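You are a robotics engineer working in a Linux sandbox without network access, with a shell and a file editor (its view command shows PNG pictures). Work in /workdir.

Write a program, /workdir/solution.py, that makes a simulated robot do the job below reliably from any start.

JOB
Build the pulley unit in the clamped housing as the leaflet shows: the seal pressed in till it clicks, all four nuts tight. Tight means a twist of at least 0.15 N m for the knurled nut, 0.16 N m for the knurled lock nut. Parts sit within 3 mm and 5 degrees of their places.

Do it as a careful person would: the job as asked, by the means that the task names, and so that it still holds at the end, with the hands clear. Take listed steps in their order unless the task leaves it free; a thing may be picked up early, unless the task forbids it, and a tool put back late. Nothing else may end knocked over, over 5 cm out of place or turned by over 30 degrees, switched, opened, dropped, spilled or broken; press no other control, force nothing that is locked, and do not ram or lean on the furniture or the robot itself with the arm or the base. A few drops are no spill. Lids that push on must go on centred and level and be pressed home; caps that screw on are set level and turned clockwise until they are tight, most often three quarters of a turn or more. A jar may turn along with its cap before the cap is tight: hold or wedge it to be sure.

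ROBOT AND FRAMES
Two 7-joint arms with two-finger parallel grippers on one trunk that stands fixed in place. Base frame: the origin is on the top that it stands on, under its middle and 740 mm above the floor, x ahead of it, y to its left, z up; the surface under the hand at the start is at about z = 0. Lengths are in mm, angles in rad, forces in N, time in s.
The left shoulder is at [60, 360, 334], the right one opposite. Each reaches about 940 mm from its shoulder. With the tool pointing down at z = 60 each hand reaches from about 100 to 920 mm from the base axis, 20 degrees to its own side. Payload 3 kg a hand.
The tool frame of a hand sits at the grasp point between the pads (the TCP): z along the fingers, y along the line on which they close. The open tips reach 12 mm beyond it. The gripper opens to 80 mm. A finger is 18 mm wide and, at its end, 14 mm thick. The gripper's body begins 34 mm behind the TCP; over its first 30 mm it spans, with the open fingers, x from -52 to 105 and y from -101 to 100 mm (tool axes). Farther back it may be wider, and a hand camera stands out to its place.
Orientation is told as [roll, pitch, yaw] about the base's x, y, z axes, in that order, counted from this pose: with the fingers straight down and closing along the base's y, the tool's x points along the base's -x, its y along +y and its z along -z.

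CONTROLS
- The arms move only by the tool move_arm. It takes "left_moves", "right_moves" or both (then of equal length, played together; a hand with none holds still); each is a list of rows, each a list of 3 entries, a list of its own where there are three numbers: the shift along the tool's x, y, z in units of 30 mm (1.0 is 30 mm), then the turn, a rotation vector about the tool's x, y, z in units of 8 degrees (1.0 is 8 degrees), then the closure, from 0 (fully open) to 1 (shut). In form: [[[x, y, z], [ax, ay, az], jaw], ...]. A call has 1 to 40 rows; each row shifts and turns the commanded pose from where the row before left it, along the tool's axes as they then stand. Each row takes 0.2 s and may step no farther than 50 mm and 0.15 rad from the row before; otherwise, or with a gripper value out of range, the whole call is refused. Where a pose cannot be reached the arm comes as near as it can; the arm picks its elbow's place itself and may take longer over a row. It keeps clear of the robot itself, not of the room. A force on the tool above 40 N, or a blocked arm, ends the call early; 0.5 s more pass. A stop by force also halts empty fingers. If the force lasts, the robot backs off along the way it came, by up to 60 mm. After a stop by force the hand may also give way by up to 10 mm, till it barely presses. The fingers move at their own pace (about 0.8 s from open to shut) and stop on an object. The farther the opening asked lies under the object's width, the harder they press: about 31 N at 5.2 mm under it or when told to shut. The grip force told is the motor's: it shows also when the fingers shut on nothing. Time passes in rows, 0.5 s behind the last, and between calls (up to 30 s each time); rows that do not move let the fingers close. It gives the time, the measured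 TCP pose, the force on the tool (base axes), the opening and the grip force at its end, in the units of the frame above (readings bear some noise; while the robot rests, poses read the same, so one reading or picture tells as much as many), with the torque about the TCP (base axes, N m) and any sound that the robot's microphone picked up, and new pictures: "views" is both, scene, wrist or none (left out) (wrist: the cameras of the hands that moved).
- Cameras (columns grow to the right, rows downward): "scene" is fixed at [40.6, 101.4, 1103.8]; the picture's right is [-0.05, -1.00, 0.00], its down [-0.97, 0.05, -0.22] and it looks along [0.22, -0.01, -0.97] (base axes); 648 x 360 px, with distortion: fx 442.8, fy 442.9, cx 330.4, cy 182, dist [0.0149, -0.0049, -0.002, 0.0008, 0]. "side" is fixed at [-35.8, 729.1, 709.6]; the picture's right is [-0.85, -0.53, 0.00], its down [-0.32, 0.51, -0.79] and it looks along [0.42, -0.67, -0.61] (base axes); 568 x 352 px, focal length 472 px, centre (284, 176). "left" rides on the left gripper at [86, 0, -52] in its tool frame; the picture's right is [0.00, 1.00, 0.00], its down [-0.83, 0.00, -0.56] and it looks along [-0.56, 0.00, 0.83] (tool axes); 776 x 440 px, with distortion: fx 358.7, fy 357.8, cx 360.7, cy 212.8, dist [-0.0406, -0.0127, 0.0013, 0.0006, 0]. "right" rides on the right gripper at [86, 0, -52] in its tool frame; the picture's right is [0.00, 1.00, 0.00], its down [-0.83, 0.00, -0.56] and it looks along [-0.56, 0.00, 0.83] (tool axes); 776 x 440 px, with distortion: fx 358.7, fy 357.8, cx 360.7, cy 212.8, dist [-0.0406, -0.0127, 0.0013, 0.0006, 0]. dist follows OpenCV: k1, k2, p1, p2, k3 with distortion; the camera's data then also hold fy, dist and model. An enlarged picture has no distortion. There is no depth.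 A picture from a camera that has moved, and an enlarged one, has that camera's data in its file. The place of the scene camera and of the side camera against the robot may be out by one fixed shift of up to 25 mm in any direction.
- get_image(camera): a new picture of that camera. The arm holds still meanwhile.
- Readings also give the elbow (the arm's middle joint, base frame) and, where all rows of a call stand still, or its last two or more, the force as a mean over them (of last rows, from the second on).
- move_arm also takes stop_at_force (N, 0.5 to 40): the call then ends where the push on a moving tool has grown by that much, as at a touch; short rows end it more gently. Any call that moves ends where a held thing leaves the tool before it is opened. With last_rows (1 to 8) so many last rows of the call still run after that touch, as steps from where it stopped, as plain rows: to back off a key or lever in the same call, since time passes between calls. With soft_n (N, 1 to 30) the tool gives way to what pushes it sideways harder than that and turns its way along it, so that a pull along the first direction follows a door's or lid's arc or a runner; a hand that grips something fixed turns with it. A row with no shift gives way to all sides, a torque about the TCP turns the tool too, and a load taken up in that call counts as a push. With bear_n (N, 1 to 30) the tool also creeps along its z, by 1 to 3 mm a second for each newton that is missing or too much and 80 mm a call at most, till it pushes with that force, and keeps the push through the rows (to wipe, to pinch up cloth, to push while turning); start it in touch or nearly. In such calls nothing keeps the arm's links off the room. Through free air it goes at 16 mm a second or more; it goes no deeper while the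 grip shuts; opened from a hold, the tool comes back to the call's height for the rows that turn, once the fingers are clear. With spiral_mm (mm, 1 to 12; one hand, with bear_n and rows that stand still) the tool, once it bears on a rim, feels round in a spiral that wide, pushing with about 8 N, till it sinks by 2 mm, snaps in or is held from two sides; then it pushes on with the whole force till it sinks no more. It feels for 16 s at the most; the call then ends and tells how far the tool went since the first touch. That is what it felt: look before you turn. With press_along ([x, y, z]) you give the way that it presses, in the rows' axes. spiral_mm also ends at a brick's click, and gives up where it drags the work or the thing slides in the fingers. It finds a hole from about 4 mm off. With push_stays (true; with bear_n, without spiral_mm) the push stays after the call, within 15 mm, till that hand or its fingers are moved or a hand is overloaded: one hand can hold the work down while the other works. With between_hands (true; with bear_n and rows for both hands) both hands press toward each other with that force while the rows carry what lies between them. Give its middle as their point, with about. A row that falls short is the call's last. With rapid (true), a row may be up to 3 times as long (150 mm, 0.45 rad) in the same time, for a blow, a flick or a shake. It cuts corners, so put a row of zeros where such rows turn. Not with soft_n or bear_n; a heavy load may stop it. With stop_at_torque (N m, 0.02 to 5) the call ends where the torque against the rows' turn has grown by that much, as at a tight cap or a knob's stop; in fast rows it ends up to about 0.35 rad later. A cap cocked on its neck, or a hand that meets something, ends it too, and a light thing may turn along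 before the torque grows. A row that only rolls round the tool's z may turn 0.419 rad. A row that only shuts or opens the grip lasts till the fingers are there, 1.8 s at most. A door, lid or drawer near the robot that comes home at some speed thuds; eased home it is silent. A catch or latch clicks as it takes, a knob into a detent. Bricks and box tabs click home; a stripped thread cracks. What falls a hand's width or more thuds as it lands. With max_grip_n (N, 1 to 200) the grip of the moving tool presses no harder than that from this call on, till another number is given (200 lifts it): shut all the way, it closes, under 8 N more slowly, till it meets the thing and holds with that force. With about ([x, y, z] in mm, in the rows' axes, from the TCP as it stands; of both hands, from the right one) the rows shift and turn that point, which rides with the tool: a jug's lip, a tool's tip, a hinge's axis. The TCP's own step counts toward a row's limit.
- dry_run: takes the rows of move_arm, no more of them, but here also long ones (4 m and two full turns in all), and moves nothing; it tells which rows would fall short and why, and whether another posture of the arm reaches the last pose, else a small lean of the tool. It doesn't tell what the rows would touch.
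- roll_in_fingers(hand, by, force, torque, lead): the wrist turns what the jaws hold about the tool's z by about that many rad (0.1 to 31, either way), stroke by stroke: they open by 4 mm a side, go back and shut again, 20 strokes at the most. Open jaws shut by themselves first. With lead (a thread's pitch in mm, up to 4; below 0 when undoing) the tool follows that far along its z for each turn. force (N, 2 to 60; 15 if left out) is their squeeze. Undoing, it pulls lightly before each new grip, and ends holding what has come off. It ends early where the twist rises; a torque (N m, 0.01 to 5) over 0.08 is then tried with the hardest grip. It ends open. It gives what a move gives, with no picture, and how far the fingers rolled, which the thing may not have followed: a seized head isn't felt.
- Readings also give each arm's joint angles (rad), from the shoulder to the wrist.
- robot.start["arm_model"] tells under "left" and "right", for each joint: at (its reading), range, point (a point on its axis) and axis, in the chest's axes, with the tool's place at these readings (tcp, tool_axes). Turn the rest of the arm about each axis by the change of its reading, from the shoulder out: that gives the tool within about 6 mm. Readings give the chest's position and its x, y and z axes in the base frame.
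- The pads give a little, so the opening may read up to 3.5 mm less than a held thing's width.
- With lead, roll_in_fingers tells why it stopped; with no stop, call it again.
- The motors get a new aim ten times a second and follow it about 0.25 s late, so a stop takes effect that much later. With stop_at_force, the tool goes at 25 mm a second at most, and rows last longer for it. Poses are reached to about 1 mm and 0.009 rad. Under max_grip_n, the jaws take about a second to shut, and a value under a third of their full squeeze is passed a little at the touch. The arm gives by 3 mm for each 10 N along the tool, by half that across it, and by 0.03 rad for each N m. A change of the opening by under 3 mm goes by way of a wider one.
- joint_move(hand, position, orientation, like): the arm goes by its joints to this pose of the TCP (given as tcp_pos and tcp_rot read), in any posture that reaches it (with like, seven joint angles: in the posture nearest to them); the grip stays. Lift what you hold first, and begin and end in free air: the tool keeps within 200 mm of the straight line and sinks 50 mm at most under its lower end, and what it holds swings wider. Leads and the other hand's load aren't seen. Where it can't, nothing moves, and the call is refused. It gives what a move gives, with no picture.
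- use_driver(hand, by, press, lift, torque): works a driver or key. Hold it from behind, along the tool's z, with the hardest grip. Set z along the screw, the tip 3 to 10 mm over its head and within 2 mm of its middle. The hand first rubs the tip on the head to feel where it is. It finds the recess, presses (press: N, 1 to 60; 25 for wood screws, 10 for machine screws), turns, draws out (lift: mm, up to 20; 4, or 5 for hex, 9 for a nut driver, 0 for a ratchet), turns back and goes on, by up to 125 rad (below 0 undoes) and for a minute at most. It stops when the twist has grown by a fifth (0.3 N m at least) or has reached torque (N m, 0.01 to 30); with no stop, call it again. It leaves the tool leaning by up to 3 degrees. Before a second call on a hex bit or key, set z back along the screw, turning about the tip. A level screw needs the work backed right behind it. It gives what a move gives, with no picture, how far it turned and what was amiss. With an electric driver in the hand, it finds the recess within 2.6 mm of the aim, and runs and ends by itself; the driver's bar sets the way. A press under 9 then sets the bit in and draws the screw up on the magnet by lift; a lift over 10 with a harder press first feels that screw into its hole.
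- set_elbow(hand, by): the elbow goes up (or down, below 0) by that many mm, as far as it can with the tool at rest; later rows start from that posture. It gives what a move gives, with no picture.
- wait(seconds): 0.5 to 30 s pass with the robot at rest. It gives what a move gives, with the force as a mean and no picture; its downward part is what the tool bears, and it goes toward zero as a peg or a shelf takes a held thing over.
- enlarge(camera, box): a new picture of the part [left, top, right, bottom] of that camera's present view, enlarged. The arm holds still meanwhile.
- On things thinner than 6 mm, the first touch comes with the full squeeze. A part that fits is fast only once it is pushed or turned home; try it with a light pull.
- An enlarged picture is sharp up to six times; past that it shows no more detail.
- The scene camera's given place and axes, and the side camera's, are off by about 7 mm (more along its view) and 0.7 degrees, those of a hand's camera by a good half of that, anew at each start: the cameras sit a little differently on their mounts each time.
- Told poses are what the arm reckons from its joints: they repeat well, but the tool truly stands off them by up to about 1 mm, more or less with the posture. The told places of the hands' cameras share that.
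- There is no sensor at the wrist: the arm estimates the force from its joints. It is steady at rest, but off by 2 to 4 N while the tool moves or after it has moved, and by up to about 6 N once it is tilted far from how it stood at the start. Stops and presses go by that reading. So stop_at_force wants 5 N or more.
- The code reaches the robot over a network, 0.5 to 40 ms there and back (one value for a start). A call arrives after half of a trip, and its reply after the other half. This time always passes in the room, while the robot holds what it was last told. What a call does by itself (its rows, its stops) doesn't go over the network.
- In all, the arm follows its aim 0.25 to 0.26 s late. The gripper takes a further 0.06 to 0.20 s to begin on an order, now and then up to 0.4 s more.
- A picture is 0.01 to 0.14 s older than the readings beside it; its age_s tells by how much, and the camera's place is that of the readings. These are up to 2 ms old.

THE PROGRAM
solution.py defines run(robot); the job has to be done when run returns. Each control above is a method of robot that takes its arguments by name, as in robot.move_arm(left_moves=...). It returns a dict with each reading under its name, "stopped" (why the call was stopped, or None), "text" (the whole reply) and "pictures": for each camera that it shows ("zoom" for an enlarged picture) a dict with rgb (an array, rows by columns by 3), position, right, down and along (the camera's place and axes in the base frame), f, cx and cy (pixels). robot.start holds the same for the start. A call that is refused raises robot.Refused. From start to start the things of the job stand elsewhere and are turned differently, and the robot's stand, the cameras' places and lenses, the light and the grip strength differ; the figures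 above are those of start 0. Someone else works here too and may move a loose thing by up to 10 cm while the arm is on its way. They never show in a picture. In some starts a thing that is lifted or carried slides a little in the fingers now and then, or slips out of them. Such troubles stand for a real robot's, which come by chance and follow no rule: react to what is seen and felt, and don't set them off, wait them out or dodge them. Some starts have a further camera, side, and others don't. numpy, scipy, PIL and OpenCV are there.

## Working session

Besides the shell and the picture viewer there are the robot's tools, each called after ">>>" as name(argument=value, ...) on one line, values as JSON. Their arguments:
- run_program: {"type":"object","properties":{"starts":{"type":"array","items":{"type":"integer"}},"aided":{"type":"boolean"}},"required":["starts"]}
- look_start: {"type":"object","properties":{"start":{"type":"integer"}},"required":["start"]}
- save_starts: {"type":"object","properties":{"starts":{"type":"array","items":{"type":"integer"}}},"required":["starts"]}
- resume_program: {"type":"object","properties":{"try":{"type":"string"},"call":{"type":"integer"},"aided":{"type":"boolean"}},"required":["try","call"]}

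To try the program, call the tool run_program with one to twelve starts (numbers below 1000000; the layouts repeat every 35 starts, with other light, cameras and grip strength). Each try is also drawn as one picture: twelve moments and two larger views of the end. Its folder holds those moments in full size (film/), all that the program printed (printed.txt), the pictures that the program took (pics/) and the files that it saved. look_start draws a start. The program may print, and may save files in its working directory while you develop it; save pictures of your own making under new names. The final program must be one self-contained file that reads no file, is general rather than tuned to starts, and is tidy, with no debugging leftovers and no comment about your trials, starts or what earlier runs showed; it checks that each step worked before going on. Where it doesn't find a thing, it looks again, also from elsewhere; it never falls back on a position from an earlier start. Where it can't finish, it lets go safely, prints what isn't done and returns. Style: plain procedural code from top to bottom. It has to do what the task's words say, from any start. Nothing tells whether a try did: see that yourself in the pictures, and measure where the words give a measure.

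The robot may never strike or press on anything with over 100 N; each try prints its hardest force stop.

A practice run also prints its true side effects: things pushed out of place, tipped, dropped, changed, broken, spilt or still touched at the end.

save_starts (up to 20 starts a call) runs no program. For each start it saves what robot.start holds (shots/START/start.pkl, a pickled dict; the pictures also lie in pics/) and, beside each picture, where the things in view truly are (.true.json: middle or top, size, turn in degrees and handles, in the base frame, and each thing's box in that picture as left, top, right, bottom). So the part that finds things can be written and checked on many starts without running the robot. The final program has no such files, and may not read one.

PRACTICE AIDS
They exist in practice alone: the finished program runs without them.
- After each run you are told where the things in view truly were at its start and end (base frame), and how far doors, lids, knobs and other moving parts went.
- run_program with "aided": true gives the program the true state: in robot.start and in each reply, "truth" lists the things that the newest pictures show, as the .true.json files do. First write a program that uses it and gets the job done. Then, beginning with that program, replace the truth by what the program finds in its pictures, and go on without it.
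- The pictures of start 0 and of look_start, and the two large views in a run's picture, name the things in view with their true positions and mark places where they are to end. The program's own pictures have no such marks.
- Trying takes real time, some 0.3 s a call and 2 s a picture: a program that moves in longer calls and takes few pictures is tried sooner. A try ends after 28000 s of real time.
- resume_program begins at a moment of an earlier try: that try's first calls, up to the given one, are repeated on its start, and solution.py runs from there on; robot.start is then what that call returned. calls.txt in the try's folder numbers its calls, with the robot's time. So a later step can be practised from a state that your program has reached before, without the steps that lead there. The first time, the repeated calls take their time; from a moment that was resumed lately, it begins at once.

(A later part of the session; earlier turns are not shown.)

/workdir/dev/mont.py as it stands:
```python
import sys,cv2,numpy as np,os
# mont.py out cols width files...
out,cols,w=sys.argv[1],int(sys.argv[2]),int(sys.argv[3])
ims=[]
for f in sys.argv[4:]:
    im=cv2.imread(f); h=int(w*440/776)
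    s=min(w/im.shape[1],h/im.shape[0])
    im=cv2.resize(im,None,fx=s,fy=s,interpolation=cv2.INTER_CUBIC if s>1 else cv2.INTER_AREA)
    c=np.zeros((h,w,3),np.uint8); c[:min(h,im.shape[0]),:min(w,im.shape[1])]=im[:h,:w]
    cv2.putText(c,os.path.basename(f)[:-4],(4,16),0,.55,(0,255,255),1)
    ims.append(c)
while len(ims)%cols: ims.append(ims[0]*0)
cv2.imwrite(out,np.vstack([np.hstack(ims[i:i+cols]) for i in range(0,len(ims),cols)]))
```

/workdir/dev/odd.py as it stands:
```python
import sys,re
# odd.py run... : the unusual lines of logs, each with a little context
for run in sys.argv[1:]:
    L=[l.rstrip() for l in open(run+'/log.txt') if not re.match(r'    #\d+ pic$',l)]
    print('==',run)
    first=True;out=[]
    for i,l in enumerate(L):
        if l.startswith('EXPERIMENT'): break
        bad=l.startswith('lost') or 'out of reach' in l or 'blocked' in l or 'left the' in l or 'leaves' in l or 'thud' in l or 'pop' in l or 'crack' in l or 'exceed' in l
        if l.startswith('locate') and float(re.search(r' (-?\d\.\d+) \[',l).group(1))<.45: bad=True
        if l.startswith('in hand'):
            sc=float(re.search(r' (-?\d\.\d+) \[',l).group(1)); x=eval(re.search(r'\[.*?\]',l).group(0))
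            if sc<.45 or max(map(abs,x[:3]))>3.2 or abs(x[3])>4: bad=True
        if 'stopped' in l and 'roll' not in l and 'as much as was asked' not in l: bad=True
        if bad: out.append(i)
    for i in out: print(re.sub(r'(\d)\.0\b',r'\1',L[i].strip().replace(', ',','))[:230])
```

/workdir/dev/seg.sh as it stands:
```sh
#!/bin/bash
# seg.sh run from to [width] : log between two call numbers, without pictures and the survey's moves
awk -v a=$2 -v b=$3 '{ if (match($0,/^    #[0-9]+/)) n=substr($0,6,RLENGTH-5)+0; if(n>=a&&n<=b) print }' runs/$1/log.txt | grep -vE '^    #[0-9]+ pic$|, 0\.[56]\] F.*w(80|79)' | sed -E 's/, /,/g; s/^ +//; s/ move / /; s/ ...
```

>>> run_program(starts=[116,127,118,138,117,109,132,139,110,124,123,107])

```text
start 116: the program ran to its end; ended at 1142 s after 392 calls; force stops 0; side effects: none; picture: runs/027_start116/film.png
truly, at the start (base frame, mm): shaft middle [182.0, 293.0, 73.0], turned 30.0 degrees; ball bearing middle [266.0, 128.0, 8.0], turned 152.0 degrees; ball bearing middle [404.0, 234.0, 8.0], turned 110.0 degrees; brass spacer middle [284.0, 262.0, 8.0], turned 31.0 degrees; blue cover middle [203.0, -276.0, 12.0], turned -133.0 degrees; black sleeve middle [192.0, -413.0, 18.0], turned 40.0 degrees; belt pulley middle [165.0, 32.0, 10.0], turned 55.0 degrees; knurled nut middle [120.0, -82.0, 6.0], turned 70.0 degrees; knurled nut middle [366.0, -345.0, 6.0], turned 157.0 degrees; knurled nut middle [425.0, -389.0, 6.0], turned 77.0 degrees; shaft seal middle [381.0, 10.0, 5.0], turned 122.0 degrees; knurled lock nut middle [297.0, -414.0, 7.0], turned 18.0 degrees; leaflet middle [581.0, -71.0, 133.0], turned -102.0 degrees; shaft holder middle [370.0, 99.0, 8.0], turned -90.0 degrees
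truly, at the end (base frame, mm): shaft middle [265.0, -76.0, 85.0], turned -89.0 degrees; ball bearing middle [265.0, -76.0, 44.0], turned 131.0 degrees; ball bearing middle [265.0, -76.0, 75.0], turned 72.0 degrees; brass spacer middle [264.0, -76.0, 59.0], turned -14.0 degrees; blue cover middle [277.0, -76.0, 95.0], turned -89.0 degrees; black sleeve middle [265.0, -76.0, 100.0], turned 127.0 degrees; belt pulley middle [265.0, -76.0, 128.0], turned 53.0 degrees; knurled nut middle [240.0, -119.0, 101.0], turned 5.0 degrees; knurled nut middle [240.0, -33.0, 101.0], turned -152.0 degrees; knurled nut middle [315.0, -76.0, 101.0], turned 97.0 degrees; shaft seal middle [265.0, -76.0, 105.0], turned -171.0 degrees; knurled lock nut middle [265.0, -76.0, 146.0], turned 95.0 degrees; shaft holder middle [370.0, 99.0, 8.0], turned -90.0 degrees
The pulley unit is built.

start 127: the program ran to its end; ended at 1196 s after 460 calls; force stops 0; side effects: none; picture: runs/027_start127/film.png
truly, at the start (base frame, mm): shaft middle [352.0, 41.0, 73.0], turned -179.0 degrees; ball bearing middle [291.0, 304.0, 8.0], turned -113.0 degrees; ball bearing middle [77.0, 222.0, 8.0], turned -24.0 degrees; brass spacer middle [358.0, 108.0, 8.0], turned 92.0 degrees; blue cover middle [271.0, -176.0, 12.0], turned -9.0 degrees; black sleeve middle [371.0, -201.0, 18.0], turned 88.0 degrees; belt pulley middle [285.0, 148.0, 10.0], turned -169.0 degrees; knurled nut middle [158.0, -57.0, 6.0], turned -165.0 degrees; knurled nut middle [183.0, -409.0, 6.0], turned 136.0 degrees; knurled nut middle [282.0, -441.0, 6.0], turned -129.0 degrees; shaft seal middle [398.0, -22.0, 5.0], turned -71.0 degrees; knurled lock nut middle [362.0, -278.0, 7.0], turned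 -51.0 degrees; leaflet middle [581.0, 60.0, 133.0], turned -89.0 degrees; shaft holder middle [370.0, 199.0, 8.0], turned -90.0 degrees
truly, at the end (base frame, mm): shaft middle [265.0, 24.0, 85.0], turned 0.0 degrees; ball bearing middle [265.0, 24.0, 44.0], turned -172.0 degrees; ball bearing middle [265.0, 24.0, 75.0], turned -15.0 degrees; brass spacer middle [265.0, 24.0, 59.0], turned 31.0 degrees; blue cover middle [259.0, 35.0, 95.0], turned 30.0 degrees; black sleeve middle [265.0, 24.0, 100.0], turned 126.0 degrees; belt pulley middle [265.0, 24.0, 128.0], turned -154.0 degrees; knurled nut middle [315.0, 24.0, 101.0], turned -162.0 degrees; knurled nut middle [240.0, -19.0, 101.0], turned -75.0 degrees; knurled nut middle [240.0, 67.0, 101.0], turned -62.0 degrees; shaft seal middle [265.0, 24.0, 105.0], turned -32.0 degrees; knurled lock nut middle [265.0, 24.0, 146.0], turned 2.0 degrees; shaft holder middle [370.0, 199.0, 8.0], turned -90.0 degrees
The pulley unit is built.

start 118: the program ran to its end; ended at 1274 s after 452 calls; force stops 0; side effects: none; picture: runs/027_start118/film.png
truly, at the start (base frame, mm): shaft middle [448.0, -62.0, 73.0], turned -78.0 degrees; ball bearing middle [526.0, 128.0, 8.0], turned 138.0 degrees; ball bearing middle [291.0, -5.0, 8.0], turned 148.0 degrees; brass spacer middle [394.0, 341.0, 8.0], turned 78.0 degrees; blue cover middle [476.0, -597.0, 12.0], turned 133.0 degrees; black sleeve middle [376.0, -357.0, 18.0], turned -46.0 degrees; belt pulley middle [275.0, 90.0, 10.0], turned -171.0 degrees; knurled nut middle [184.0, -441.0, 6.0], turned -92.0 degrees; knurled nut middle [190.0, -259.0, 6.0], turned 5.0 degrees; knurled nut middle [105.0, -198.0, 6.0], turned -104.0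 degrees; shaft seal middle [481.0, -201.0, 5.0], turned -57.0 degrees; knurled lock nut middle [297.0, -238.0, 7.0], turned -172.0 degrees; leaflet middle [636.0, -214.0, 133.0], turned -88.0 degrees; shaft holder middle [420.0, 49.0, 8.0], turned -90.0 degrees
truly, at the end (base frame, mm): shaft middle [315.0, -126.0, 85.0], turned 0.0 degrees; ball bearing middle [315.0, -126.0, 44.0], turned 107.0 degrees; ball bearing middle [315.0, -126.0, 75.0], turned -179.0 degrees; brass spacer middle [315.0, -126.0, 59.0], turned 24.0 degrees; blue cover middle [309.0, -137.0, 95.0], turned 150.0 degrees; black sleeve middle [315.0, -126.0, 100.0], turned -1.0 degrees; belt pulley middle [315.0, -126.0, 128.0], turned 178.0 degrees; knurled nut middle [290.0, -83.0, 101.0], turned -40.0 degrees; knurled nut middle [290.0, -169.0, 101.0], turned -71.0 degrees; knurled nut middle [365.0, -126.0, 101.0], turned -158.0 degrees; shaft seal middle [315.0, -126.0, 105.0], turned -30.0 degrees; knurled lock nut middle [315.0, -126.0, 146.0], turned 29.0 degrees; leaflet middle [636.0, -214.0, 133.0], turned -88.0 degrees
The pulley unit is built.

start 138: the program ran to its end; ended at 477 s after 393 calls; force stops 0; side effects: none; picture: runs/027_start138/film.png
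truly, at the start (base frame, mm): shaft middle [322.0, 128.0, 73.0], turned -120.0 degrees; ball bearing middle [413.0, -153.0, 8.0], turned 152.0 degrees; ball bearing middle [167.0, 39.0, 8.0], turned 177.0 degrees; brass spacer middle [417.0, 348.0, 8.0], turned -108.0 degrees; blue cover middle [165.0, -146.0, 12.0], turned -48.0 degrees; black sleeve middle [276.0, -337.0, 18.0], turned 71.0 degrees; belt pulley middle [365.0, 258.0, 10.0], turned 99.0 degrees; knurled nut middle [399.0, -6.0, 6.0], turned 58.0 degrees; knurled nut middle [478.0, -446.0, 6.0], turned 81.0 degrees; knurled nut middle [346.0, -368.0, 6.0], turned 47.0 degrees; shaft seal middle [418.0, -346.0, 5.0], turned 20.0 degrees; knurled lock nut middle [342.0, -292.0, 7.0], turned 159.0 degrees; leaflet middle [583.0, -5.0, 133.0], turned -86.0 degrees; shaft holder middle [420.0, 149.0, 8.0], turned -90.0 degrees
truly, at the end (base frame, mm): shaft middle [300.0, -26.0, 92.0], turned 118.0 degrees; ball bearing middle [413.0, -153.0, 8.0], turned 152.0 degrees; ball bearing middle [167.0, 39.0, 8.0], turned 177.0 degrees; brass spacer middle [417.0, 348.0, 8.0], turned -108.0 degrees; blue cover middle [165.0, -146.0, 12.0], turned -48.0 degrees; black sleeve middle [276.0, -337.0, 18.0], turned 71.0 degrees; belt pulley middle [365.0, 258.0, 10.0], turned 99.0 degrees; knurled nut middle [399.0, -6.0, 6.0], turned 58.0 degrees; knurled nut middle [478.0, -446.0, 6.0], turned 81.0 degrees; knurled nut middle [346.0, -368.0, 6.0], turned 47.0 degrees; shaft seal middle [418.0, -346.0, 5.0], turned 20.0 degrees; knurled lock nut middle [342.0, -292.0, 7.0], turned 159.0 degrees; shaft holder middle [420.0, 149.0, 8.0], turned -90.0 degrees
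Not done: the shaft cannot be found or picked up. Parts not fitted: shaft, bearing, spacer, cover, nut, seal, sleeve, pulley, lock nut.

start 117: the program ran to its end; ended at 1440 s after 474 calls; force stops 0; side effects: none; picture: runs/027_start117/film.png
truly, at the start (base frame, mm): shaft middle [413.0, 287.0, 14.0], turned -36.0 degrees; ball bearing middle [161.0, 16.0, 8.0], turned 7.0 degrees; ball bearing middle [469.0, 394.0, 8.0], turned -34.0 degrees; brass spacer middle [411.0, 82.0, 8.0], turned -85.0 degrees; blue cover middle [351.0, -166.0, 12.0], turned -22.0 degrees; black sleeve middle [458.0, -221.0, 18.0], turned 124.0 degrees; belt pulley middle [340.0, 361.0, 10.0], turned 164.0 degrees; knurled nut middle [221.0, -391.0, 6.0], turned -142.0 degrees; knurled nut middle [483.0, -21.0, 6.0], turned 147.0 degrees; knurled nut middle [178.0, -183.0, 6.0], turned -46.0 degrees; shaft seal middle [431.0, -44.0, 5.0], turned -87.0 degrees; knurled lock nut middle [459.0, -338.0, 7.0], turned -173.0 degrees; leaflet middle [625.0, 38.0, 133.0], turned -86.0 degrees; shaft holder middle [300.0, 199.0, 8.0], turned -76.0 degrees
truly, at the end (base frame, mm): shaft middle [315.0, 24.0, 85.0], turned -88.0 degrees; ball bearing middle [315.0, 24.0, 44.0], turned 13.0 degrees; ball bearing middle [315.0, 24.0, 75.0], turned -83.0 degrees; brass spacer middle [315.0, 24.0, 59.0], turned 34.0 degrees; blue cover middle [309.0, 35.0, 95.0], turned 30.0 degrees; black sleeve middle [315.0, 24.0, 100.0], turned 165.0 degrees; belt pulley middle [315.0, 24.0, 128.0], turned 108.0 degrees; knurled nut middle [290.0, -19.0, 101.0], turned 165.0 degrees; knurled nut middle [365.0, 24.0, 101.0], turned 121.0 degrees; knurled nut middle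 [290.0, 67.0, 101.0], turned 9.0 degrees; shaft seal middle [315.0, 24.0, 105.0], turned -37.0 degrees; knurled lock nut middle [315.0, 24.0, 146.0], turned -112.0 degrees
The pulley unit is built.

start 109: the program ran to its end; ended at 1132 s after 390 calls; force stops 0; side effects: none; picture: runs/027_start109/film.png
truly, at the start (base frame, mm): shaft middle [222.0, -32.0, 73.0], turned 136.0 degrees; ball bearing middle [319.0, 449.0, 8.0], turned 11.0 degrees; ball bearing middle [412.0, -69.0, 8.0], turned 150.0 degrees; brass spacer middle [276.0, 260.0, 8.0], turned 105.0 degrees; blue cover middle [317.0, -368.0, 12.0], turned -88.0 degrees; black sleeve middle [472.0, -257.0, 18.0], turned 49.0 degrees; belt pulley middle [399.0, 252.0, 10.0], turned -48.0 degrees; knurled nut middle [206.0, -193.0, 6.0], turned -83.0 degrees; knurled nut middle [406.0, -336.0, 6.0], turned -60.0 degrees; knurled nut middle [284.0, -262.0, 6.0], turned 142.0 degrees; shaft seal middle [333.0, -148.0, 5.0], turned 167.0 degrees; knurled lock nut middle [220.0, -115.0, 7.0], turned -95.0 degrees; leaflet middle [649.0, -51.0, 133.0], turned -83.0 degrees; shaft holder middle [420.0, 149.0, 8.0], turned -90.0 degrees
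truly, at the end (base frame, mm): shaft middle [315.0, -26.0, 85.0], turned -180.0 degrees; ball bearing middle [315.0, -26.0, 44.0], turned -63.0 degrees; ball bearing middle [315.0, -26.0, 75.0], turned 25.0 degrees; brass spacer middle [315.0, -26.0, 59.0], turned 77.0 degrees; blue cover middle [327.0, -26.0, 95.0], turned -90.0 degrees; black sleeve middle [315.0, -26.0, 100.0], turned 93.0 degrees; belt pulley middle [315.0, -26.0, 128.0], turned -80.0 degrees; knurled nut middle [290.0, -69.0, 101.0], turned -122.0 degrees; knurled nut middle [365.0, -26.0, 101.0], turned -48.0 degrees; knurled nut middle [290.0, 17.0, 101.0], turned 154.0 degrees; shaft seal middle [315.0, -26.0, 105.0], turned 147.0 degrees; knurled lock nut middle [315.0, -26.0, 146.0], turned -49.0 degrees; shaft holder middle [420.0, 149.0, 8.0], turned -90.0 degrees
The pulley unit is built.

start 132: the program ran to its end; ended at 1185 s after 438 calls; force stops 0; side effects: none; picture: runs/027_start132/film.png
truly, at the start (base frame, mm): shaft middle [476.0, 229.0, 73.0], turned -179.0 degrees; ball bearing middle [219.0, 121.0, 8.0], turned 159.0 degrees; ball bearing middle [386.0, 391.0, 8.0], turned -87.0 degrees; brass spacer middle [424.0, 70.0, 8.0], turned 0.0 degrees; blue cover middle [363.0, -147.0, 12.0], turned -108.0 degrees; black sleeve middle [192.0, -104.0, 18.0], turned 65.0 degrees; belt pulley middle [539.0, 367.0, 10.0], turned -179.0 degrees; knurled nut middle [405.0, -21.0, 6.0], turned -165.0 degrees; knurled nut middle [171.0, -11.0, 6.0], turned -11.0 degrees; knurled nut middle [249.0, -246.0, 6.0], turned -114.0 degrees; shaft seal middle [424.0, 173.0, 5.0], turned -10.0 degrees; knurled lock nut middle [520.0, -274.0, 7.0], turned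 -78.0 degrees; leaflet middle [626.0, 50.0, 133.0], turned -95.0 degrees; shaft holder middle [420.0, 249.0, 8.0], turned -90.0 degrees
truly, at the end (base frame, mm): shaft middle [315.0, 74.0, 85.0], turned 91.0 degrees; ball bearing middle [315.0, 74.0, 75.0], turned -148.0 degrees; ball bearing middle [315.0, 74.0, 44.0], turned -143.0 degrees; brass spacer middle [315.0, 74.0, 59.0], turned -1.0 degrees; blue cover middle [327.0, 74.0, 95.0], turned -89.0 degrees; black sleeve middle [315.0, 74.0, 100.0], turned 88.0 degrees; belt pulley middle [315.0, 74.0, 128.0], turned 130.0 degrees; knurled nut middle [290.0, 117.0, 101.0], turned -107.0 degrees; knurled nut middle [365.0, 74.0, 101.0], turned -74.0 degrees; knurled nut middle [290.0, 31.0, 101.0], turned -138.0 degrees; shaft seal middle [315.0, 74.0, 105.0], turned 71.0 degrees; knurled lock nut middle [315.0, 74.0, 146.0], turned -26.0 degrees; shaft holder middle [420.0, 249.0, 8.0], turned -90.0 degrees
The pulley unit is built.

start 139: the program ran to its end; ended at 1471 s after 692 calls; force stops 0; side effects: none; picture: runs/027_start139/film.png
truly, at the start (base frame, mm): shaft middle [378.0, -238.0, 73.0], turned 179.0 degrees; ball bearing middle [436.0, 185.0, 8.0], turned -85.0 degrees; ball bearing middle [429.0, -56.0, 8.0], turned -31.0 degrees; brass spacer middle [464.0, -158.0, 8.0], turned 152.0 degrees; blue cover middle [228.0, -374.0, 12.0], turned 171.0 degrees; black sleeve middle [312.0, -252.0, 18.0], turned 70.0 degrees; belt pulley middle [116.0, 134.0, 10.0], turned 70.0 degrees; knurled nut middle [351.0, -448.0, 6.0], turned -25.0 degrees; knurled nut middle [395.0, -309.0, 6.0], turned -44.0 degrees; knurled nut middle [446.0, -285.0, 6.0], turned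 -39.0 degrees; shaft seal middle [127.0, -132.0, 5.0], turned 146.0 degrees; knurled lock nut middle [414.0, -485.0, 7.0], turned -150.0 degrees; leaflet middle [629.0, -168.0, 133.0], turned -88.0 degrees; shaft holder middle [420.0, 49.0, 8.0], turned -90.0 degrees
truly, at the end (base frame, mm): shaft middle [315.0, -126.0, 85.0], turned -93.0 degrees; ball bearing middle [315.0, -126.0, 44.0], turned -129.0 degrees; ball bearing middle [315.0, -126.0, 75.0], turned 9.0 degrees; brass spacer middle [315.0, -126.0, 59.0], turned -144.0 degrees; blue cover middle [309.0, -137.0, 95.0], turned 151.0 degrees; black sleeve middle [315.0, -126.0, 100.0], turned 36.0 degrees; belt pulley middle [315.0, -126.0, 128.0], turned 36.0 degrees; knurled nut middle [290.0, -169.0, 101.0], turned 69.0 degrees; knurled nut middle [290.0, -83.0, 101.0], turned -14.0 degrees; knurled nut middle [365.0, -126.0, 101.0], turned -31.0 degrees; shaft seal middle [315.0, -126.0, 105.0], turned 158.0 degrees; knurled lock nut middle [315.0, -126.0, 146.0], turned -86.0 degrees
The pulley unit is built.

start 110: the program ran to its end; ended at 1134 s after 390 calls; force stops 0; side effects: none; picture: runs/027_start110/film.png
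truly, at the start (base frame, mm): shaft middle [401.0, 59.0, 73.0], turned 175.0 degrees; ball bearing middle [434.0, 233.0, 8.0], turned 81.0 degrees; ball bearing middle [226.0, 136.0, 8.0], turned 166.0 degrees; brass spacer middle [296.0, 297.0, 8.0], turned 79.0 degrees; blue cover middle [264.0, -183.0, 12.0], turned 168.0 degrees; black sleeve middle [309.0, 116.0, 18.0], turned 90.0 degrees; belt pulley middle [338.0, 206.0, 10.0], turned -93.0 degrees; knurled nut middle [516.0, -388.0, 6.0], turned 21.0 degrees; knurled nut middle [349.0, -308.0, 6.0], turned 45.0 degrees; knurled nut middle [437.0, -88.0, 6.0], turned -33.0 degrees; shaft seal middle [453.0, -300.0, 5.0], turned -168.0 degrees; knurled lock nut middle [406.0, -360.0, 7.0], turned 14.0 degrees; leaflet middle [640.0, -3.0, 133.0], turned -80.0 degrees; shaft holder middle [420.0, 149.0, 8.0], turned -90.0 degrees
truly, at the end (base frame, mm): shaft middle [315.0, -26.0, 85.0], turned 88.0 degrees; ball bearing middle [315.0, -26.0, 44.0], turned 94.0 degrees; ball bearing middle [315.0, -26.0, 75.0], turned 156.0 degrees; brass spacer middle [315.0, -26.0, 59.0], turned 32.0 degrees; blue cover middle [309.0, -37.0, 95.0], turned 150.0 degrees; black sleeve middle [315.0, -26.0, 100.0], turned 83.0 degrees; belt pulley middle [315.0, -26.0, 128.0], turned -126.0 degrees; knurled nut middle [290.0, 17.0, 101.0], turned 78.0 degrees; knurled nut middle [365.0, -26.0, 101.0], turned 48.0 degrees; knurled nut middle [290.0, -69.0, 101.0], turned 29.0 degrees; shaft seal middle [315.0, -26.0, 105.0], turned -119.0 degrees; knurled lock nut middle [315.0, -26.0, 146.0], turned 73.0 degrees; shaft holder middle [420.0, 149.0, 8.0], turned -90.0 degrees
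The pulley unit is built.

start 124: the program ran to its end; ended at 1372 s after 430 calls; force stops 0; side effects: none; picture: runs/027_start124/film.png
truly, at the start (base frame, mm): shaft middle [215.0, 270.0, 73.0], turned 131.0 degrees; ball bearing middle [416.0, -14.0, 8.0], turned -102.0 degrees; ball bearing middle [339.0, 281.0, 8.0], turned 140.0 degrees; brass spacer middle [207.0, -112.0, 8.0], turned -166.0 degrees; blue cover middle [400.0, -436.0, 12.0], turned -50.0 degrees; black sleeve middle [265.0, -387.0, 18.0], turned 88.0 degrees; belt pulley middle [524.0, 288.0, 10.0], turned 19.0 degrees; knurled nut middle [359.0, -199.0, 6.0], turned -15.0 degrees; knurled nut middle [407.0, -76.0, 6.0], turned -138.0 degrees; knurled nut middle [156.0, -222.0, 6.0], turned 130.0 degrees; shaft seal middle [427.0, -159.0, 5.0], turned 173.0 degrees; knurled lock nut middle [577.0, -372.0, 7.0], turned -109.0 degrees; leaflet middle [622.0, -24.0, 133.0], turned -89.0 degrees; shaft holder middle [420.0, 149.0, 8.0], turned -90.0 degrees
truly, at the end (base frame, mm): shaft middle [315.0, -26.0, 85.0], turned 91.0 degrees; ball bearing middle [315.0, -26.0, 75.0], turned 147.0 degrees; ball bearing middle [315.0, -26.0, 44.0], turned 108.0 degrees; brass spacer middle [315.0, -26.0, 59.0], turned -146.0 degrees; blue cover middle [309.0, -16.0, 95.0], turned 30.0 degrees; black sleeve middle [315.0, -26.0, 100.0], turned 153.0 degrees; belt pulley middle [315.0, -26.0, 128.0], turned -21.0 degrees; knurled nut middle [365.0, -26.0, 101.0], turned 12.0 degrees; knurled nut middle [290.0, 17.0, 101.0], turned 95.0 degrees; knurled nut middle [290.0, -69.0, 101.0], turned -3.0 degrees; shaft seal middle [315.0, -26.0, 105.0], turned -148.0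 degrees; knurled lock nut middle [315.0, -26.0, 146.0], turned -48.0 degrees; shaft holder middle [420.0, 149.0, 8.0], turned -90.0 degrees
The pulley unit is built.

start 123: the program ran to its end; ended at 478 s after 397 calls; force stops 0; side effects: none; picture: runs/027_start123/film.png
truly, at the start (base frame, mm): shaft middle [380.0, 266.0, 73.0], turned -66.0 degrees; ball bearing middle [318.0, 85.0, 8.0], turned -118.0 degrees; ball bearing middle [152.0, 27.0, 8.0], turned -121.0 degrees; brass spacer middle [426.0, 341.0, 8.0], turned -168.0 degrees; blue cover middle [175.0, -237.0, 12.0], turned -15.0 degrees; black sleeve middle [217.0, -522.0, 18.0], turned -68.0 degrees; belt pulley middle [182.0, 232.0, 10.0], turned -114.0 degrees; knurled nut middle [404.0, -23.0, 6.0], turned -169.0 degrees; knurled nut middle [500.0, -325.0, 6.0], turned -29.0 degrees; knurled nut middle [363.0, -489.0, 6.0], turned 169.0 degrees; shaft seal middle [417.0, -161.0, 5.0], turned -35.0 degrees; knurled lock nut middle [356.0, -335.0, 7.0], turned 102.0 degrees; leaflet middle [634.0, -126.0, 133.0], turned -88.0 degrees; shaft holder middle [420.0, 49.0, 8.0], turned -90.0 degrees
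truly, at the end (base frame, mm): shaft middle [304.0, -137.0, 92.0], turned 142.0 degrees; ball bearing middle [318.0, 85.0, 8.0], turned -118.0 degrees; ball bearing middle [152.0, 27.0, 8.0], turned -121.0 degrees; brass spacer middle [426.0, 341.0, 8.0], turned -168.0 degrees; blue cover middle [175.0, -237.0, 12.0], turned -15.0 degrees; black sleeve middle [217.0, -522.0, 18.0], turned -68.0 degrees; belt pulley middle [182.0, 232.0, 10.0], turned -114.0 degrees; knurled nut middle [404.0, -23.0, 6.0], turned -169.0 degrees; knurled nut middle [500.0, -325.0, 6.0], turned -29.0 degrees; knurled nut middle [363.0, -489.0, 6.0], turned 169.0 degrees; shaft seal middle [417.0, -161.0, 5.0], turned -35.0 degrees; knurled lock nut middle [356.0, -335.0, 7.0], turned 102.0 degrees
Not done: the shaft cannot be found or picked up. Parts not fitted: shaft, bearing, spacer, cover, nut, seal, sleeve, pulley, lock nut.

start 107: the program ran to its end; ended at 1216 s after 444 calls; force stops 0; side effects: none; picture: runs/027_start107/film.png
truly, at the start (base frame, mm): shaft middle [402.0, -14.0, 73.0], turned -168.0 degrees; ball bearing middle [253.0, 214.0, 8.0], turned -58.0 degrees; ball bearing middle [370.0, 81.0, 8.0], turned 0.0 degrees; brass spacer middle [388.0, 295.0, 8.0], turned 85.0 degrees; blue cover middle [121.0, -90.0, 12.0], turned 116.0 degrees; black sleeve middle [424.0, -96.0, 18.0], turned -169.0 degrees; belt pulley middle [365.0, 419.0, 10.0], turned -70.0 degrees; knurled nut middle [379.0, -147.0, 6.0], turned 9.0 degrees; knurled nut middle [220.0, -87.0, 6.0], turned 66.0 degrees; knurled nut middle [282.0, -383.0, 6.0], turned 178.0 degrees; shaft seal middle [295.0, -113.0, 5.0], turned 2.0 degrees; knurled lock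 nut middle [327.0, -332.0, 7.0], turned 31.0 degrees; leaflet middle [583.0, 50.0, 133.0], turned -83.0 degrees
truly, at the end (base frame, mm): shaft middle [265.0, 24.0, 85.0], turned -92.0 degrees; ball bearing middle [265.0, 24.0, 75.0], turned -73.0 degrees; ball bearing middle [265.0, 24.0, 44.0], turned 111.0 degrees; brass spacer middle [265.0, 24.0, 59.0], turned 44.0 degrees; blue cover middle [259.0, 13.0, 95.0], turned 150.0 degrees; black sleeve middle [265.0, 24.0, 100.0], turned -140.0 degrees; belt pulley middle [265.0, 24.0, 128.0], turned -149.0 degrees; knurled nut middle [315.0, 24.0, 101.0], turned -4.0 degrees; knurled nut middle [240.0, 67.0, 101.0], turned 46.0 degrees; knurled nut middle [240.0, -19.0, 101.0], turned -14.0 degrees; shaft seal middle [265.0, 24.0, 105.0], turned -17.0 degrees; knurled lock nut middle [265.0, 24.0, 146.0], turned 92.0 degrees; shaft holder middle [370.0, 199.0, 8.0], turned -90.0 degrees
The pulley unit is built.
```

```bash
cd /workdir; for s in 138 123; do echo == $s; dev/seg.sh 027_start$s 64 125 170 | grep -vE "^part (holder|bear|pul|cov|seal|spa|sle|nut|lock)" | head -24; done; for s in 138 123; do grep -E "^part shaft|^grasp|^locate|^height" runs/027_start$s/log.txt | tail -12 | cut -c1-110; done
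```

```text
== 138
cal right [3.55,1.58,5.81,-0.36,0.73,0.27,315.6,-25.98,-0.28,-0.26] 0.79
fixtures 0.64 [315,-27.5,0] 0.39 [490,-8,0] 0.03
part shaft [320.25,126.25,0] 0 0.64 
#65 104 r [468.4,-476.6,331.8,1.57,0] F[1.5,0.8,-0.9] w80.1/0
grasp shaft left [320.25,126.25,118,-0.73,0] -8 [54.32] 4 0
#66 108 l [320.8,126.7,207.9,-0.73,-0] F[0.1,-0.2,-1.3] w80.1/0
locate shaft 0.47 [321.46,127.42,0.25,-0] 0.56 [1.21,1.17,0.25]
#68 112 l [322.5,127.8,140.5,-0.73,0] F[0.8,0.2,-1.3] w38.3/0.1
#69 113 l [321.1,127.2,118.2,-0.73,0] F[-0.4,-0.4,-1.2] w38.3/0.2
#70 114 l [321.1,127.2,118.2,-0.73,0] F[0.6,0.3,-0.8] w24.6/26.2
#71 116 l [321.2,127.7,140.3,-0.73,0] F[1.1,0,-6.6] w24.6/26.4
carry [314.32,-26.53,150.2,-1.09,0] [25.29]
#72 118 l [313.8,-26.8,247.9,-1.09,0] F[2.6,-0.3,-7.3] w24.6/25.7
in hand shaft 0.35 [-3.4,-0.34,2.72,-1.61,-0] 0.51 y 0.54
#74 122 l [313,-23.2,250.6,-1.09,0.01] F[1.3,-0.6,-6.9] w24.6/26.2
#75 126 l [313.5,-22.9,152.8,-1.09,0.02] F[1.5,0,-4.9] w24.6/25.9
#76 129 l [313.3,-22.9,142.1,-1.09,0.02] F[-0.5,1.7,-4.9] w24.6/25.9 STOP11: force
#77 137 l [319.3,-25.6,141.9,-2.79,0.02] F[-0.6,0.7,0] w24.6/26.2
#78 138 l [319.3,-25.5,142,-2.79,0.02] F[-0.4,0.3,0.2] w32.6/0.1
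#79 140 l [318.6,-26.1,192.7,-2.79,0.02] F[-0.4,-0.9,-1.5] w32.6/0.1
#80 141 l [290.2,-41.2,199.9,-2.59,0] F[-0.4,-0.8,-0.7] w80.1/0
#82 146 l [341.3,-40.5,200.2,-0.48,0] F[1.5,2.1,-0.9] w80.1/0.1
height shaft -5 0.09
lost: not on its seat shaft
== 123
cal right [2.44,1.92,-11.38,-0.06,0.87,-0.09,315.77,-125.86,-1.03,-0.21] 0.78
fixtures 0.65 [315,-127.5,0] 0.39 [538,-128,0] 0.02
part shaft [380.25,267.25,0] 0 0.61 
#65 101 r [468.8,-520.8,331.6,1.57,0] F[-1,1,-1.3] w80/0
grasp shaft left [380.25,267.25,118,-0.28,0] -8 [98.28] 4 0
#66 104 l [380.4,268,207.3,-0.29,0] F[-0.4,-1,0.5] w80/0.1
locate shaft 0.52 [381.39,266.59,0.24,-0] 0.62 [1.14,-0.66,0.24]
#68 108 l [381,265.8,140.5,-0.28,0] F[-1,-0.6,0.9] w38.3/0.1
#69 110 l [381.2,266.6,117.8,-0.28,-0.01] F[-0.4,-1.8,1.1] w38.3/0.1
#70 111 l [381.2,266.7,117.8,-0.28,-0.01] F[-0.1,-1.1,0.8] w24.7/30.9
#71 112 l [381.7,266.4,140,-0.28,0] F[-0.8,-1.4,-4] w24.7/30.9
carry [316.52,-125.48,149.8,-1.19,-0.01] [24.93]
#72 117 l [315.2,-124.3,248.5,-1.19,-0.01] F[-0.3,-1.2,-4.2] w24.7/30.8
in hand shaft 0.35 [-2.05,1.64,2.75,-3.97,-0] 0.55 y 1.34
#74 121 l [314,-124.5,250.4,-1.19,0.03] F[-0.3,-1.8,-4.3] w24.7/31.3
#75 125 l [313.2,-123.2,152.4,-1.19,0.03] F[0,-1.8,-4] w24.7/31
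#76 128 l [313.3,-123.7,141.8,-1.19,0.04] F[-0.9,-1.9,-2.5] w24.7/30.7 STOP11: force
#77 136 l [318.2,-123.1,141.8,-2.88,0.02] F[-1.3,0,0.4] w24.7/30.8
#78 137 l [318.1,-123.1,141.8,-2.88,0.02] F[-0.8,-0.7,0.8] w32.8/0
#79 139 l [318.2,-122.4,193.7,-2.88,0.03] F[0.2,-1.1,0.6] w32.7/0
#80 140 l [289.4,-138.7,200.2,-2.69,0] F[0.3,-2.3,1] w80/0
#82 145 l [341.3,-142.7,200.2,-0.58,0] F[-0.4,-1.8,0.4] w80/0
height shaft -6 0.13
lost: not on its seat shaft
grasp shaft right [387.75, -296.75, 118.0, 0.19, 0.0] -8.0 [93.28] 4 0
locate shaft 0.07 [375.76, -301.15, 0.0, 0.0] 0.0 [-11.99, -4.4, 0.0]
part shaft [395.0, -63.0, 0.0] 4.61 0.39 LYING
part shaft [395.0, -61.0, 0.0] 4.61 0.39 LYING
part shaft [386.25, -296.75, 0.0] 0 0.43 
grasp shaft right [386.25, -296.75, 118.0, 0.19, 0.0] -8.0 [92.95] 4 0
locate shaft 0.07 [376.54, -302.18, -0.01, -0.0] 0.01 [-9.71, -5.43, -0.01]
part shaft [395.0, -63.0, 0.0] 4.61 0.41 LYING
part shaft [383.25, -314.75, 0.0] 0 0.38 
grasp shaft right [383.25, -314.75, 118.0, 0.14, 0.0] -8.0 [91.76] 4 0
locate shaft 0.08 [383.01, -320.2, -0.03, -0.0] 0.05 [-0.24, -5.45, -0.03]
part shaft [387.75, -298.25, 0.0] 0 0.43 
locate shaft 0.28 [495.34, -271.1, 0.03, -0.0] 0.32 [-6.41, 10.65, 0.03]
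part shaft [380.25, -148.25, 25.0] 0 0.37 
grasp shaft right [380.25, -148.25, 143.0, 0.58, 0.0] -7.5 [19.0] 4 0
locate shaft 0.1 [385.24, -137.11, 25.01, -0.0] 0.08 [4.99, 11.14, 0.01]
part shaft [386.25, 1.75, 0.0] 0 0.38 
grasp shaft left [386.25, 1.75, 118.0, -0.83, 0.0] -4.62 [44.79] 4 0
locate shaft 0.13 [376.21, 12.0, 0.01, 0.0] 0.07 [-10.04, 10.25, 0.01]
part shaft [617.0, 471.0, 0.0] 3.14 0.36 LYING
grasp shaft left [571.0, 471.0, 15.0, 0.0, 0.0] -0.89 [48.0] 4 0
locate shaft 0.24 [613.03, 468.59, -0.02, 313.85] 0.24 [-3.97, -2.41, -0.02]
part shaft [31.0, 279.0, 0.0] 2.93 0.37 LYING
part shaft [31.0, 279.0, 0.0] 6.07 0.39 LYING
```

```bash
cd /workdir; for r in runs/027_*; do echo $r $(grep -h "^height" $r/log.txt | awk '{printf "%s/%s ", $(NF-1),$NF}' | sed 's/\.0\//\//g; s/\/0\./\/./g'); done; grep -h "in hand shaft" runs/027_*/log.txt | cut -c1-100; for r in runs/027_*; do echo $r $(grep -hE "^lost" $r/log.txt) surveys $(ls $r/survey*.pkl | wc -l); done
```

```text
runs/027_start107 -1/.51 -1/.53 -1/.55 -2/.61 0/.55 -1/.83 0/.89 -1/.91 0/.94 0/.86 0/.93 0/.57 2/.5 0/.69 0/.76 0/.79
runs/027_start109 -1/.56 0/.49 0/.59 -2/.58 -1/.57 -1/.84 -1/.89 -1/.83 -1/.92 0/.84 0/.9 0/.56 2/.5 0/.78 0/.76 0/.84
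runs/027_start110 0/.54 -1/.55 1/.56 -1/.61 0/.56 -1/.83 -1/.89 -1/.8 0/.86 -1/.81 0/.9 0/.52 2/.51 0/.72 0/.8 0/.82
runs/027_start116 0/.56 0/.55 -1/.57 -1/.6 -1/.55 -2/.88 -1/.91 -1/.86 -1/.92 -1/.86 0/.89 0/.54 1/.51 0/.73 -1/.8 0/.81
runs/027_start117 0/.56 -1/.51 -1/.57 -1/.63 -1/.57 -1/.9 -1/.95 -1/.85 -1/.92 -1/.92 -1/.93 -1/.56 3/.52 -1/.76 -1/.79 0/.79
runs/027_start118 -1/.51 0/.51 -1/.59 0/.64 -1/.54 -1/.81 0/.89 -2/.88 -1/.91 -1/.82 0/.86 -1/.55 3/.51 0/.76 1/.79 1/.82
runs/027_start123 -6/.13
runs/027_start124 -1/.48 -1/.58 -3/.56 -1/.62 -1/.55 -1/.85 -1/.9 -1/.77 -1/.88 -1/.84 0/.91 -1/.57 -1/.51 0/.77 -1/.79 0/.82
runs/027_start127 0/.58 -1/.48 -1/.56 -1/.61 -1/.56 -2/.86 -1/.88 -1/.76 -1/.88 -1/.9 0/.91 -1/.6 -1/.52 0/.72 -1/.78 0/.83
runs/027_start132 0/.53 0/.48 0/.56 -1/.61 -1/.56 -2/.84 -1/.89 -1/.79 -1/.9 0/.87 0/.89 0/.52 2/.46 0/.73 0/.76 0/.84
runs/027_start138 -5/.09
runs/027_start139 -1/.54 0/.54 -3/.55 -2/.61 -1/.49 -2/.84 -1/.91 -1/.88 -1/.96 -1/.88 0/.85 1/.56 1/.5 -1/.78 -1/.71 0/.75
in hand shaft 0.4 [-1.76, 0.02, 3.24, -0.46, 0.0] 0.49 y -0.34
in hand shaft 0.3 [0.22, 0.27, 1.73, -2.42, 0.0] 0.44 y 0.18
in hand shaft 0.27 [0.6, -0.34, 1.41, 1.94, -0.0] 0.4 y -1.0
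in hand shaft 0.45 [0.38, -0.23, 0.27, 0.82, 0.0] 0.53 y -0.18
in hand shaft 0.35 [3.75, -1.14, 7.22, -3.23, -0.0] 0.42 y -0.18
in hand shaft 0.32 [-2.28, -0.11, 2.96, -4.05, 0.0] 0.51 y -0.56
in hand shaft 0.35 [-2.05, 1.64, 2.75, -3.97, -0.0] 0.55 y 1.34
in hand shaft 0.34 [0.86, -0.28, 0.44, 0.24, 0.0] 0.44 y 0.49
in hand shaft 0.26 [-0.33, 0.44, 2.83, -1.43, -0.0] 0.37 y -0.05
in hand shaft 0.27 [-0.39, 0.74, 1.44, -0.84, -0.0] 0.38 y 0.36
in hand shaft 0.35 [-3.4, -0.34, 2.72, -1.61, -0.0] 0.51 y 0.54
in hand shaft 0.29 [2.44, -0.26, 0.18, -4.35, 0.0] 0.44 y -0.3
runs/027_start107 lost or askew cover surveys 2
runs/027_start109 surveys 1
runs/027_start110 surveys 1
runs/027_start116 surveys 1
runs/027_start117 surveys 2
runs/027_start118 lost or askew nut surveys 2
runs/027_start123 lost: not on its seat shaft surveys 8
runs/027_start124 surveys 1
runs/027_start127 surveys 2
runs/027_start132 surveys 2
runs/027_start138 lost: not on its seat shaft surveys 8
runs/027_start139 lost or askew spacer lost or askew spacer lost or askew nut lost or askew pulley surveys 7
```

```bash
cd /workdir; python dev/mont.py tmp/m.png 2 640 $(ls runs/027_start138/*_hand.jpg | head -1) $(ls runs/027_start123/*_hand.jpg | head -1) $(ls runs/027_start117/*_loc.jpg | head -2); dev/seg.sh 027_start117 64 135 150 | grep -vE "^part (holder|bear|pul|cov|seal|spa|sle|nut|lock)" | head -32
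```

```text
cal right [1.41,-2.58,4.01,-0.16,-0.08,-0.36,314.55,24.13,-0.57,0.01] 0.79
fixtures 0.65 [315,22.5,0] 0.4 [530,32,0] 0.07
part shaft [409,289,0] 0.98 0.54 LYING
#65 103 r [470.8,-424.5,328.4,1.58,-0.01] F[-0.2,2.9,-2.5] w79.9/0.1
grasp shaft left [434.72,327.14,15,0.98,0] -5.64 [20.51] 4 0
locate shaft 0.42 [416.77,280.21,0,98.08] 0.29 [7.77,-8.79,0]
grasp shaft left [442.36,318.44,15,0.98,0] -2.73 [14.26] 4 0
#68 111 l [442,318.6,105,0.99,0] F[-0.2,-0.6,0.6] w79.9/0
#69 114 l [442.5,318.3,36,0.99,0] F[0,0.6,0.8] w49/0.1
#70 116 l [442.7,318.1,14.8,0.98,0] F[-0.5,1.5,2.1] w49/0.1
#71 117 l [442.3,318.6,14.8,0.97,0] F[-0.3,2.6,2.2] w24.7/29
#72 123 l [442.4,318.4,150.9,0.98,-0] F[-0.1,1.3,-5.7] w24.7/8.8
#73 124 l [442.2,318.3,150.5,0.98,-0] F[-0.2,1.4,-5.4] w24.7/29
#74 128 l [420.1,199.5,139.9,-0.42,-0.14] F[0.3,1.9,-5.3] w24.7/28.7
#75 130 l [420.8,199,121.8,-0.42,-0.14] F[0.1,-0.2,-4.2] w24.7/28.3 STOP8: force
#76 132 l [420.8,199,121.8,-0.42,-0.14] F[-0.1,-0.2,0.3] w32.6/0.1
#77 133 l [411.2,204.9,199.4,-0.41,-0.14] F[0,0.4,-0.9] w32.6/0
part shaft [414.75,199.75,0] 0 0.55 
#120 177 r [470.4,-425.3,330.6,1.57,0] F[-1.6,1.2,-1.1] w79.9/0.1
grasp shaft left [414.75,199.75,118,-0.42,0] -8 [88.04] 4 0
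#121 180 l [414.6,199.7,209.5,-0.43,-0] F[0,1.3,0.2] w79.7/0.1
locate shaft 0.49 [414.48,201.22,-0.02,0] 0.53 [-0.27,1.47,-0.02]
#123 184 l [414,200.8,138.8,-0.42,-0] F[-0.8,-0.3,2.1] w38.2/0.1
#124 186 l [414.1,200.5,117.9,-0.43,0] F[-0.3,0.5,1.5] w38.2/0.1
#125 187 l [414.1,200.6,117.9,-0.43,0] F[-0.4,0.7,1.2] w24.7/29
#126 188 l [414.3,201.7,140,-0.42,0] F[-0.9,0.3,-5.9] w24.7/28.7
carry [313.54,23.98,149.9,-1.02,0.01] [25]
#127 192 l [314.3,22.9,247.3,-1.02,0.01] F[-1.3,0,-4.7] w24.7/29
in hand shaft 0.35 [3.75,-1.14,7.22,-3.23,-0] 0.42 y -0.18
#129 195 l [316.3,22.1,254.4,-1.02,0.03] F[-0.2,0.9,-6.3] w24.7/29.1
#130 200 l [316.7,22,156.7,-1.02,0.03] F[0,0.5,-3.6] w24.7/28.5
#131 203 l [317.2,20.8,136,-1.02,0.05] F[-2.1,0.8,1.4] w24.7/28.7
```

View /workdir/tmp/m.png

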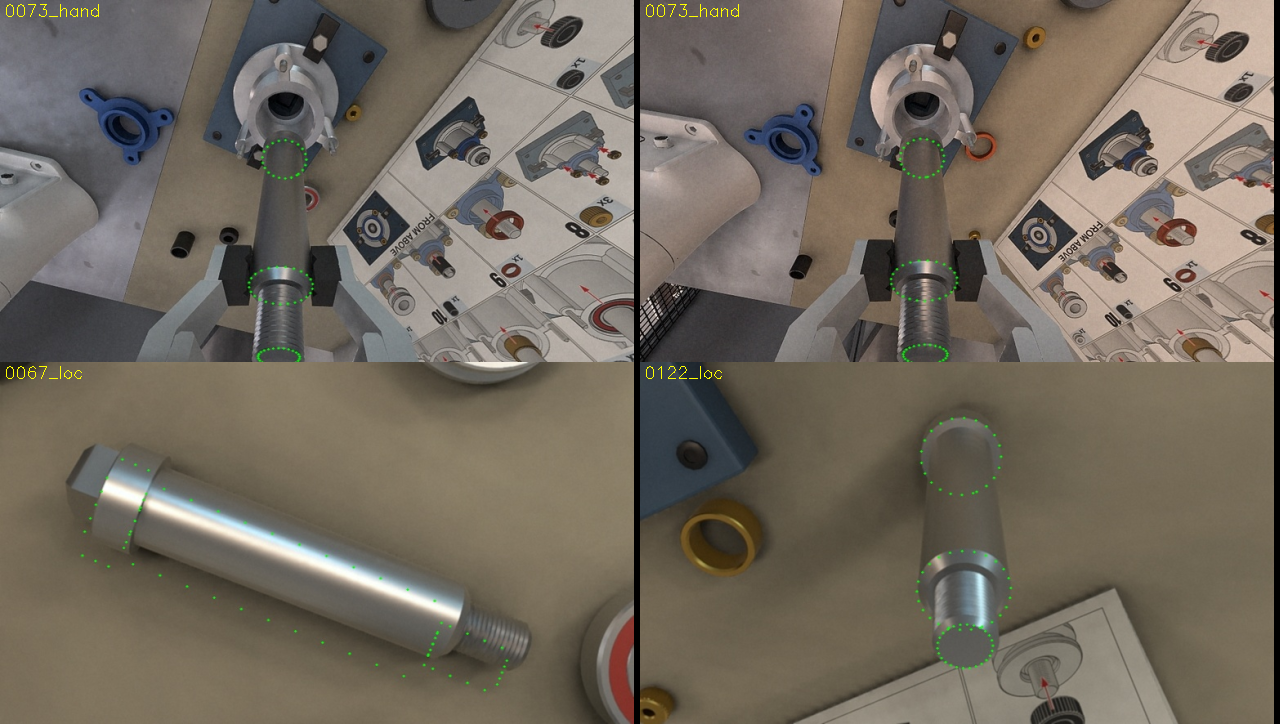

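```bash
cd /workdir; for s in 107 118 139; do grep -v " pic$" runs/027_start$s/log.txt | grep -B2 "^lost" | grep "#" | grep "w0.0\|left the" | sed -E 's/, /,/g; s/F\[[^]]*\]//; s/the commanded.*//' | cut -c1-150; done; echo; python dev/odd.py runs/027_start{116,127,118,109,132,139,110,124,107} | grep -v "in hand shaft\|left the\|^lost" | cut -c1-150;  grep -h "^grasp" runs/027_*/log.txt | grep -v shaft | awk '{print}' | sed -E 's/, /,/g' | awk '{r=$(NF-2); gsub(/[][]/,"",r); if (r+0<5 || $NF>2 || $(NF-1)==0) print}' | cut -c1-110; grep -h "roll" runs/027_*/log.txt | sed -E 's/.*fingers rolled: ([-0-9.]+) strokes: ([0-9]+)/\2/' | sort | uniq -c; grep -hc "went since" runs/027_*/log.txt | tr '\n' ' '
```

```text
    #142 302 move l [132.5,-83.8,49.2,-1.61,0.0]  w0.0/12.3 stopped in row 4 (left hand): the held thing left the tool; 
    #200 537 move r [184.6,-441.3,39.8,-0.57,0.68]  w0.0/19.7
    #200 324 move r [315.3,-126.3,192.8,0.84,0.0]  w0.0/26.4 heard: thud stopped in row 12 (right hand): the held thing left the tool; 
    #251 386 move r [412.3,-146.0,259.3,3.55,0.01]  w0.0/29.7 stopped in row 8 (right hand): the held thing left the tool; 
    #390 753 move r [394.3,-310.8,36.7,0.14,0.0]  w0.0/25.8
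    #559 1232 move r [124.7,126.0,210.0,1.43,-0.0]  w0.0/29.4 stopped in row 7 (right hand): the held thing left the tool; 

== runs/027_start116
#164 358 move r [314.6,-76.8,115.1,0.74,-0.01] F[-1.2,0,-2.5] w18.5/40.5 the right tool went since the first touch: [0,0.1,0] stopped in row 2 (right 
== runs/027_start127
== runs/027_start118
#344 1011 move r [306,-114.8,202.5,1.53,0.4] F[-2.4,0.3,-1.9] w35.6/0.1 right hand out of reach,approached as far as the arm can: row 9 (row 9: the ar
in hand pulley 0.73 [-0.42,1.34,6.28,-0.44,0] 0.9 y 1.04
== runs/027_start109
in hand pulley 0.39 [-0.01,0.07,0.6,0.08,0] 0.43 y 0.39
== runs/027_start132
#231 679 move r [253.9,-244.9,51.9,0.54,0.3] F[0.2,1.1,0] w32.7/0.1 right hand out of reach,approached as far as the arm can: row 12 (row 12: the arm 
in hand nut 0.95 [-3.9,-0.22,1.53,-1.71,-0] 0.65 y 0
#287 743 move l [289.7,31.3,115.9,-1.46,-0.06] F[3.6,1,3.3] w17.7/39 the left tool went since the first touch: [0.3,-3.1,-7.8] stopped in row 2 (left 
== runs/027_start139
#484 986 move r [290.3,-171.5,115.3,1.8,-0.01] F[0.8,0.1,0.4] w17.9/38.3 the right tool went since the first touch: [0.1,-0.5,-0.5] stopped in row 2 (
== runs/027_start110
== runs/027_start124
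in hand cover 0.42 [0.59,-0.25,0.86,-0.06,0.55] 0.52 y -0.05
== runs/027_start107
in hand cover 0.39 [-0,-0.06,0.92,-0.11,2] 0.47 y 0.64
#198 377 move l [263.7,26.1,123.9,-1.01,-0.01] F[1.4,0,0.5] w51.2/22.7 the left tool went since the first touch: [-0.3,1.7,-6.9] stopped in row 2 (lef
grasp nut right [219.75,-86.75,15.0,1.54,0.0] 0.87 [4.26] 4 0
grasp bearing right [416.25,-13.25,17.0,2.67,0.0] 16.75 [2.55] 4 0
grasp bearing left [75.75,220.75,19.75,-1.36,0.82] 29.19 [12.01] 4 8
grasp nut right [183.75,-407.75,17.51,-0.47,0.9] 35.83 [4.74] 4 13
grasp spacer right [411.75,-145.25,18.0,3.55,0.0] 8.84 [3.62] 4 0
     20 1
     27 2
     35 2 stopped: the twist at the wrist rose to the torque asked for
      1 3
      5 3 stopped: the twist at the wrist rose to the torque asked for
1 0 0 1 1 0 0 0 0 1 0 1 
```

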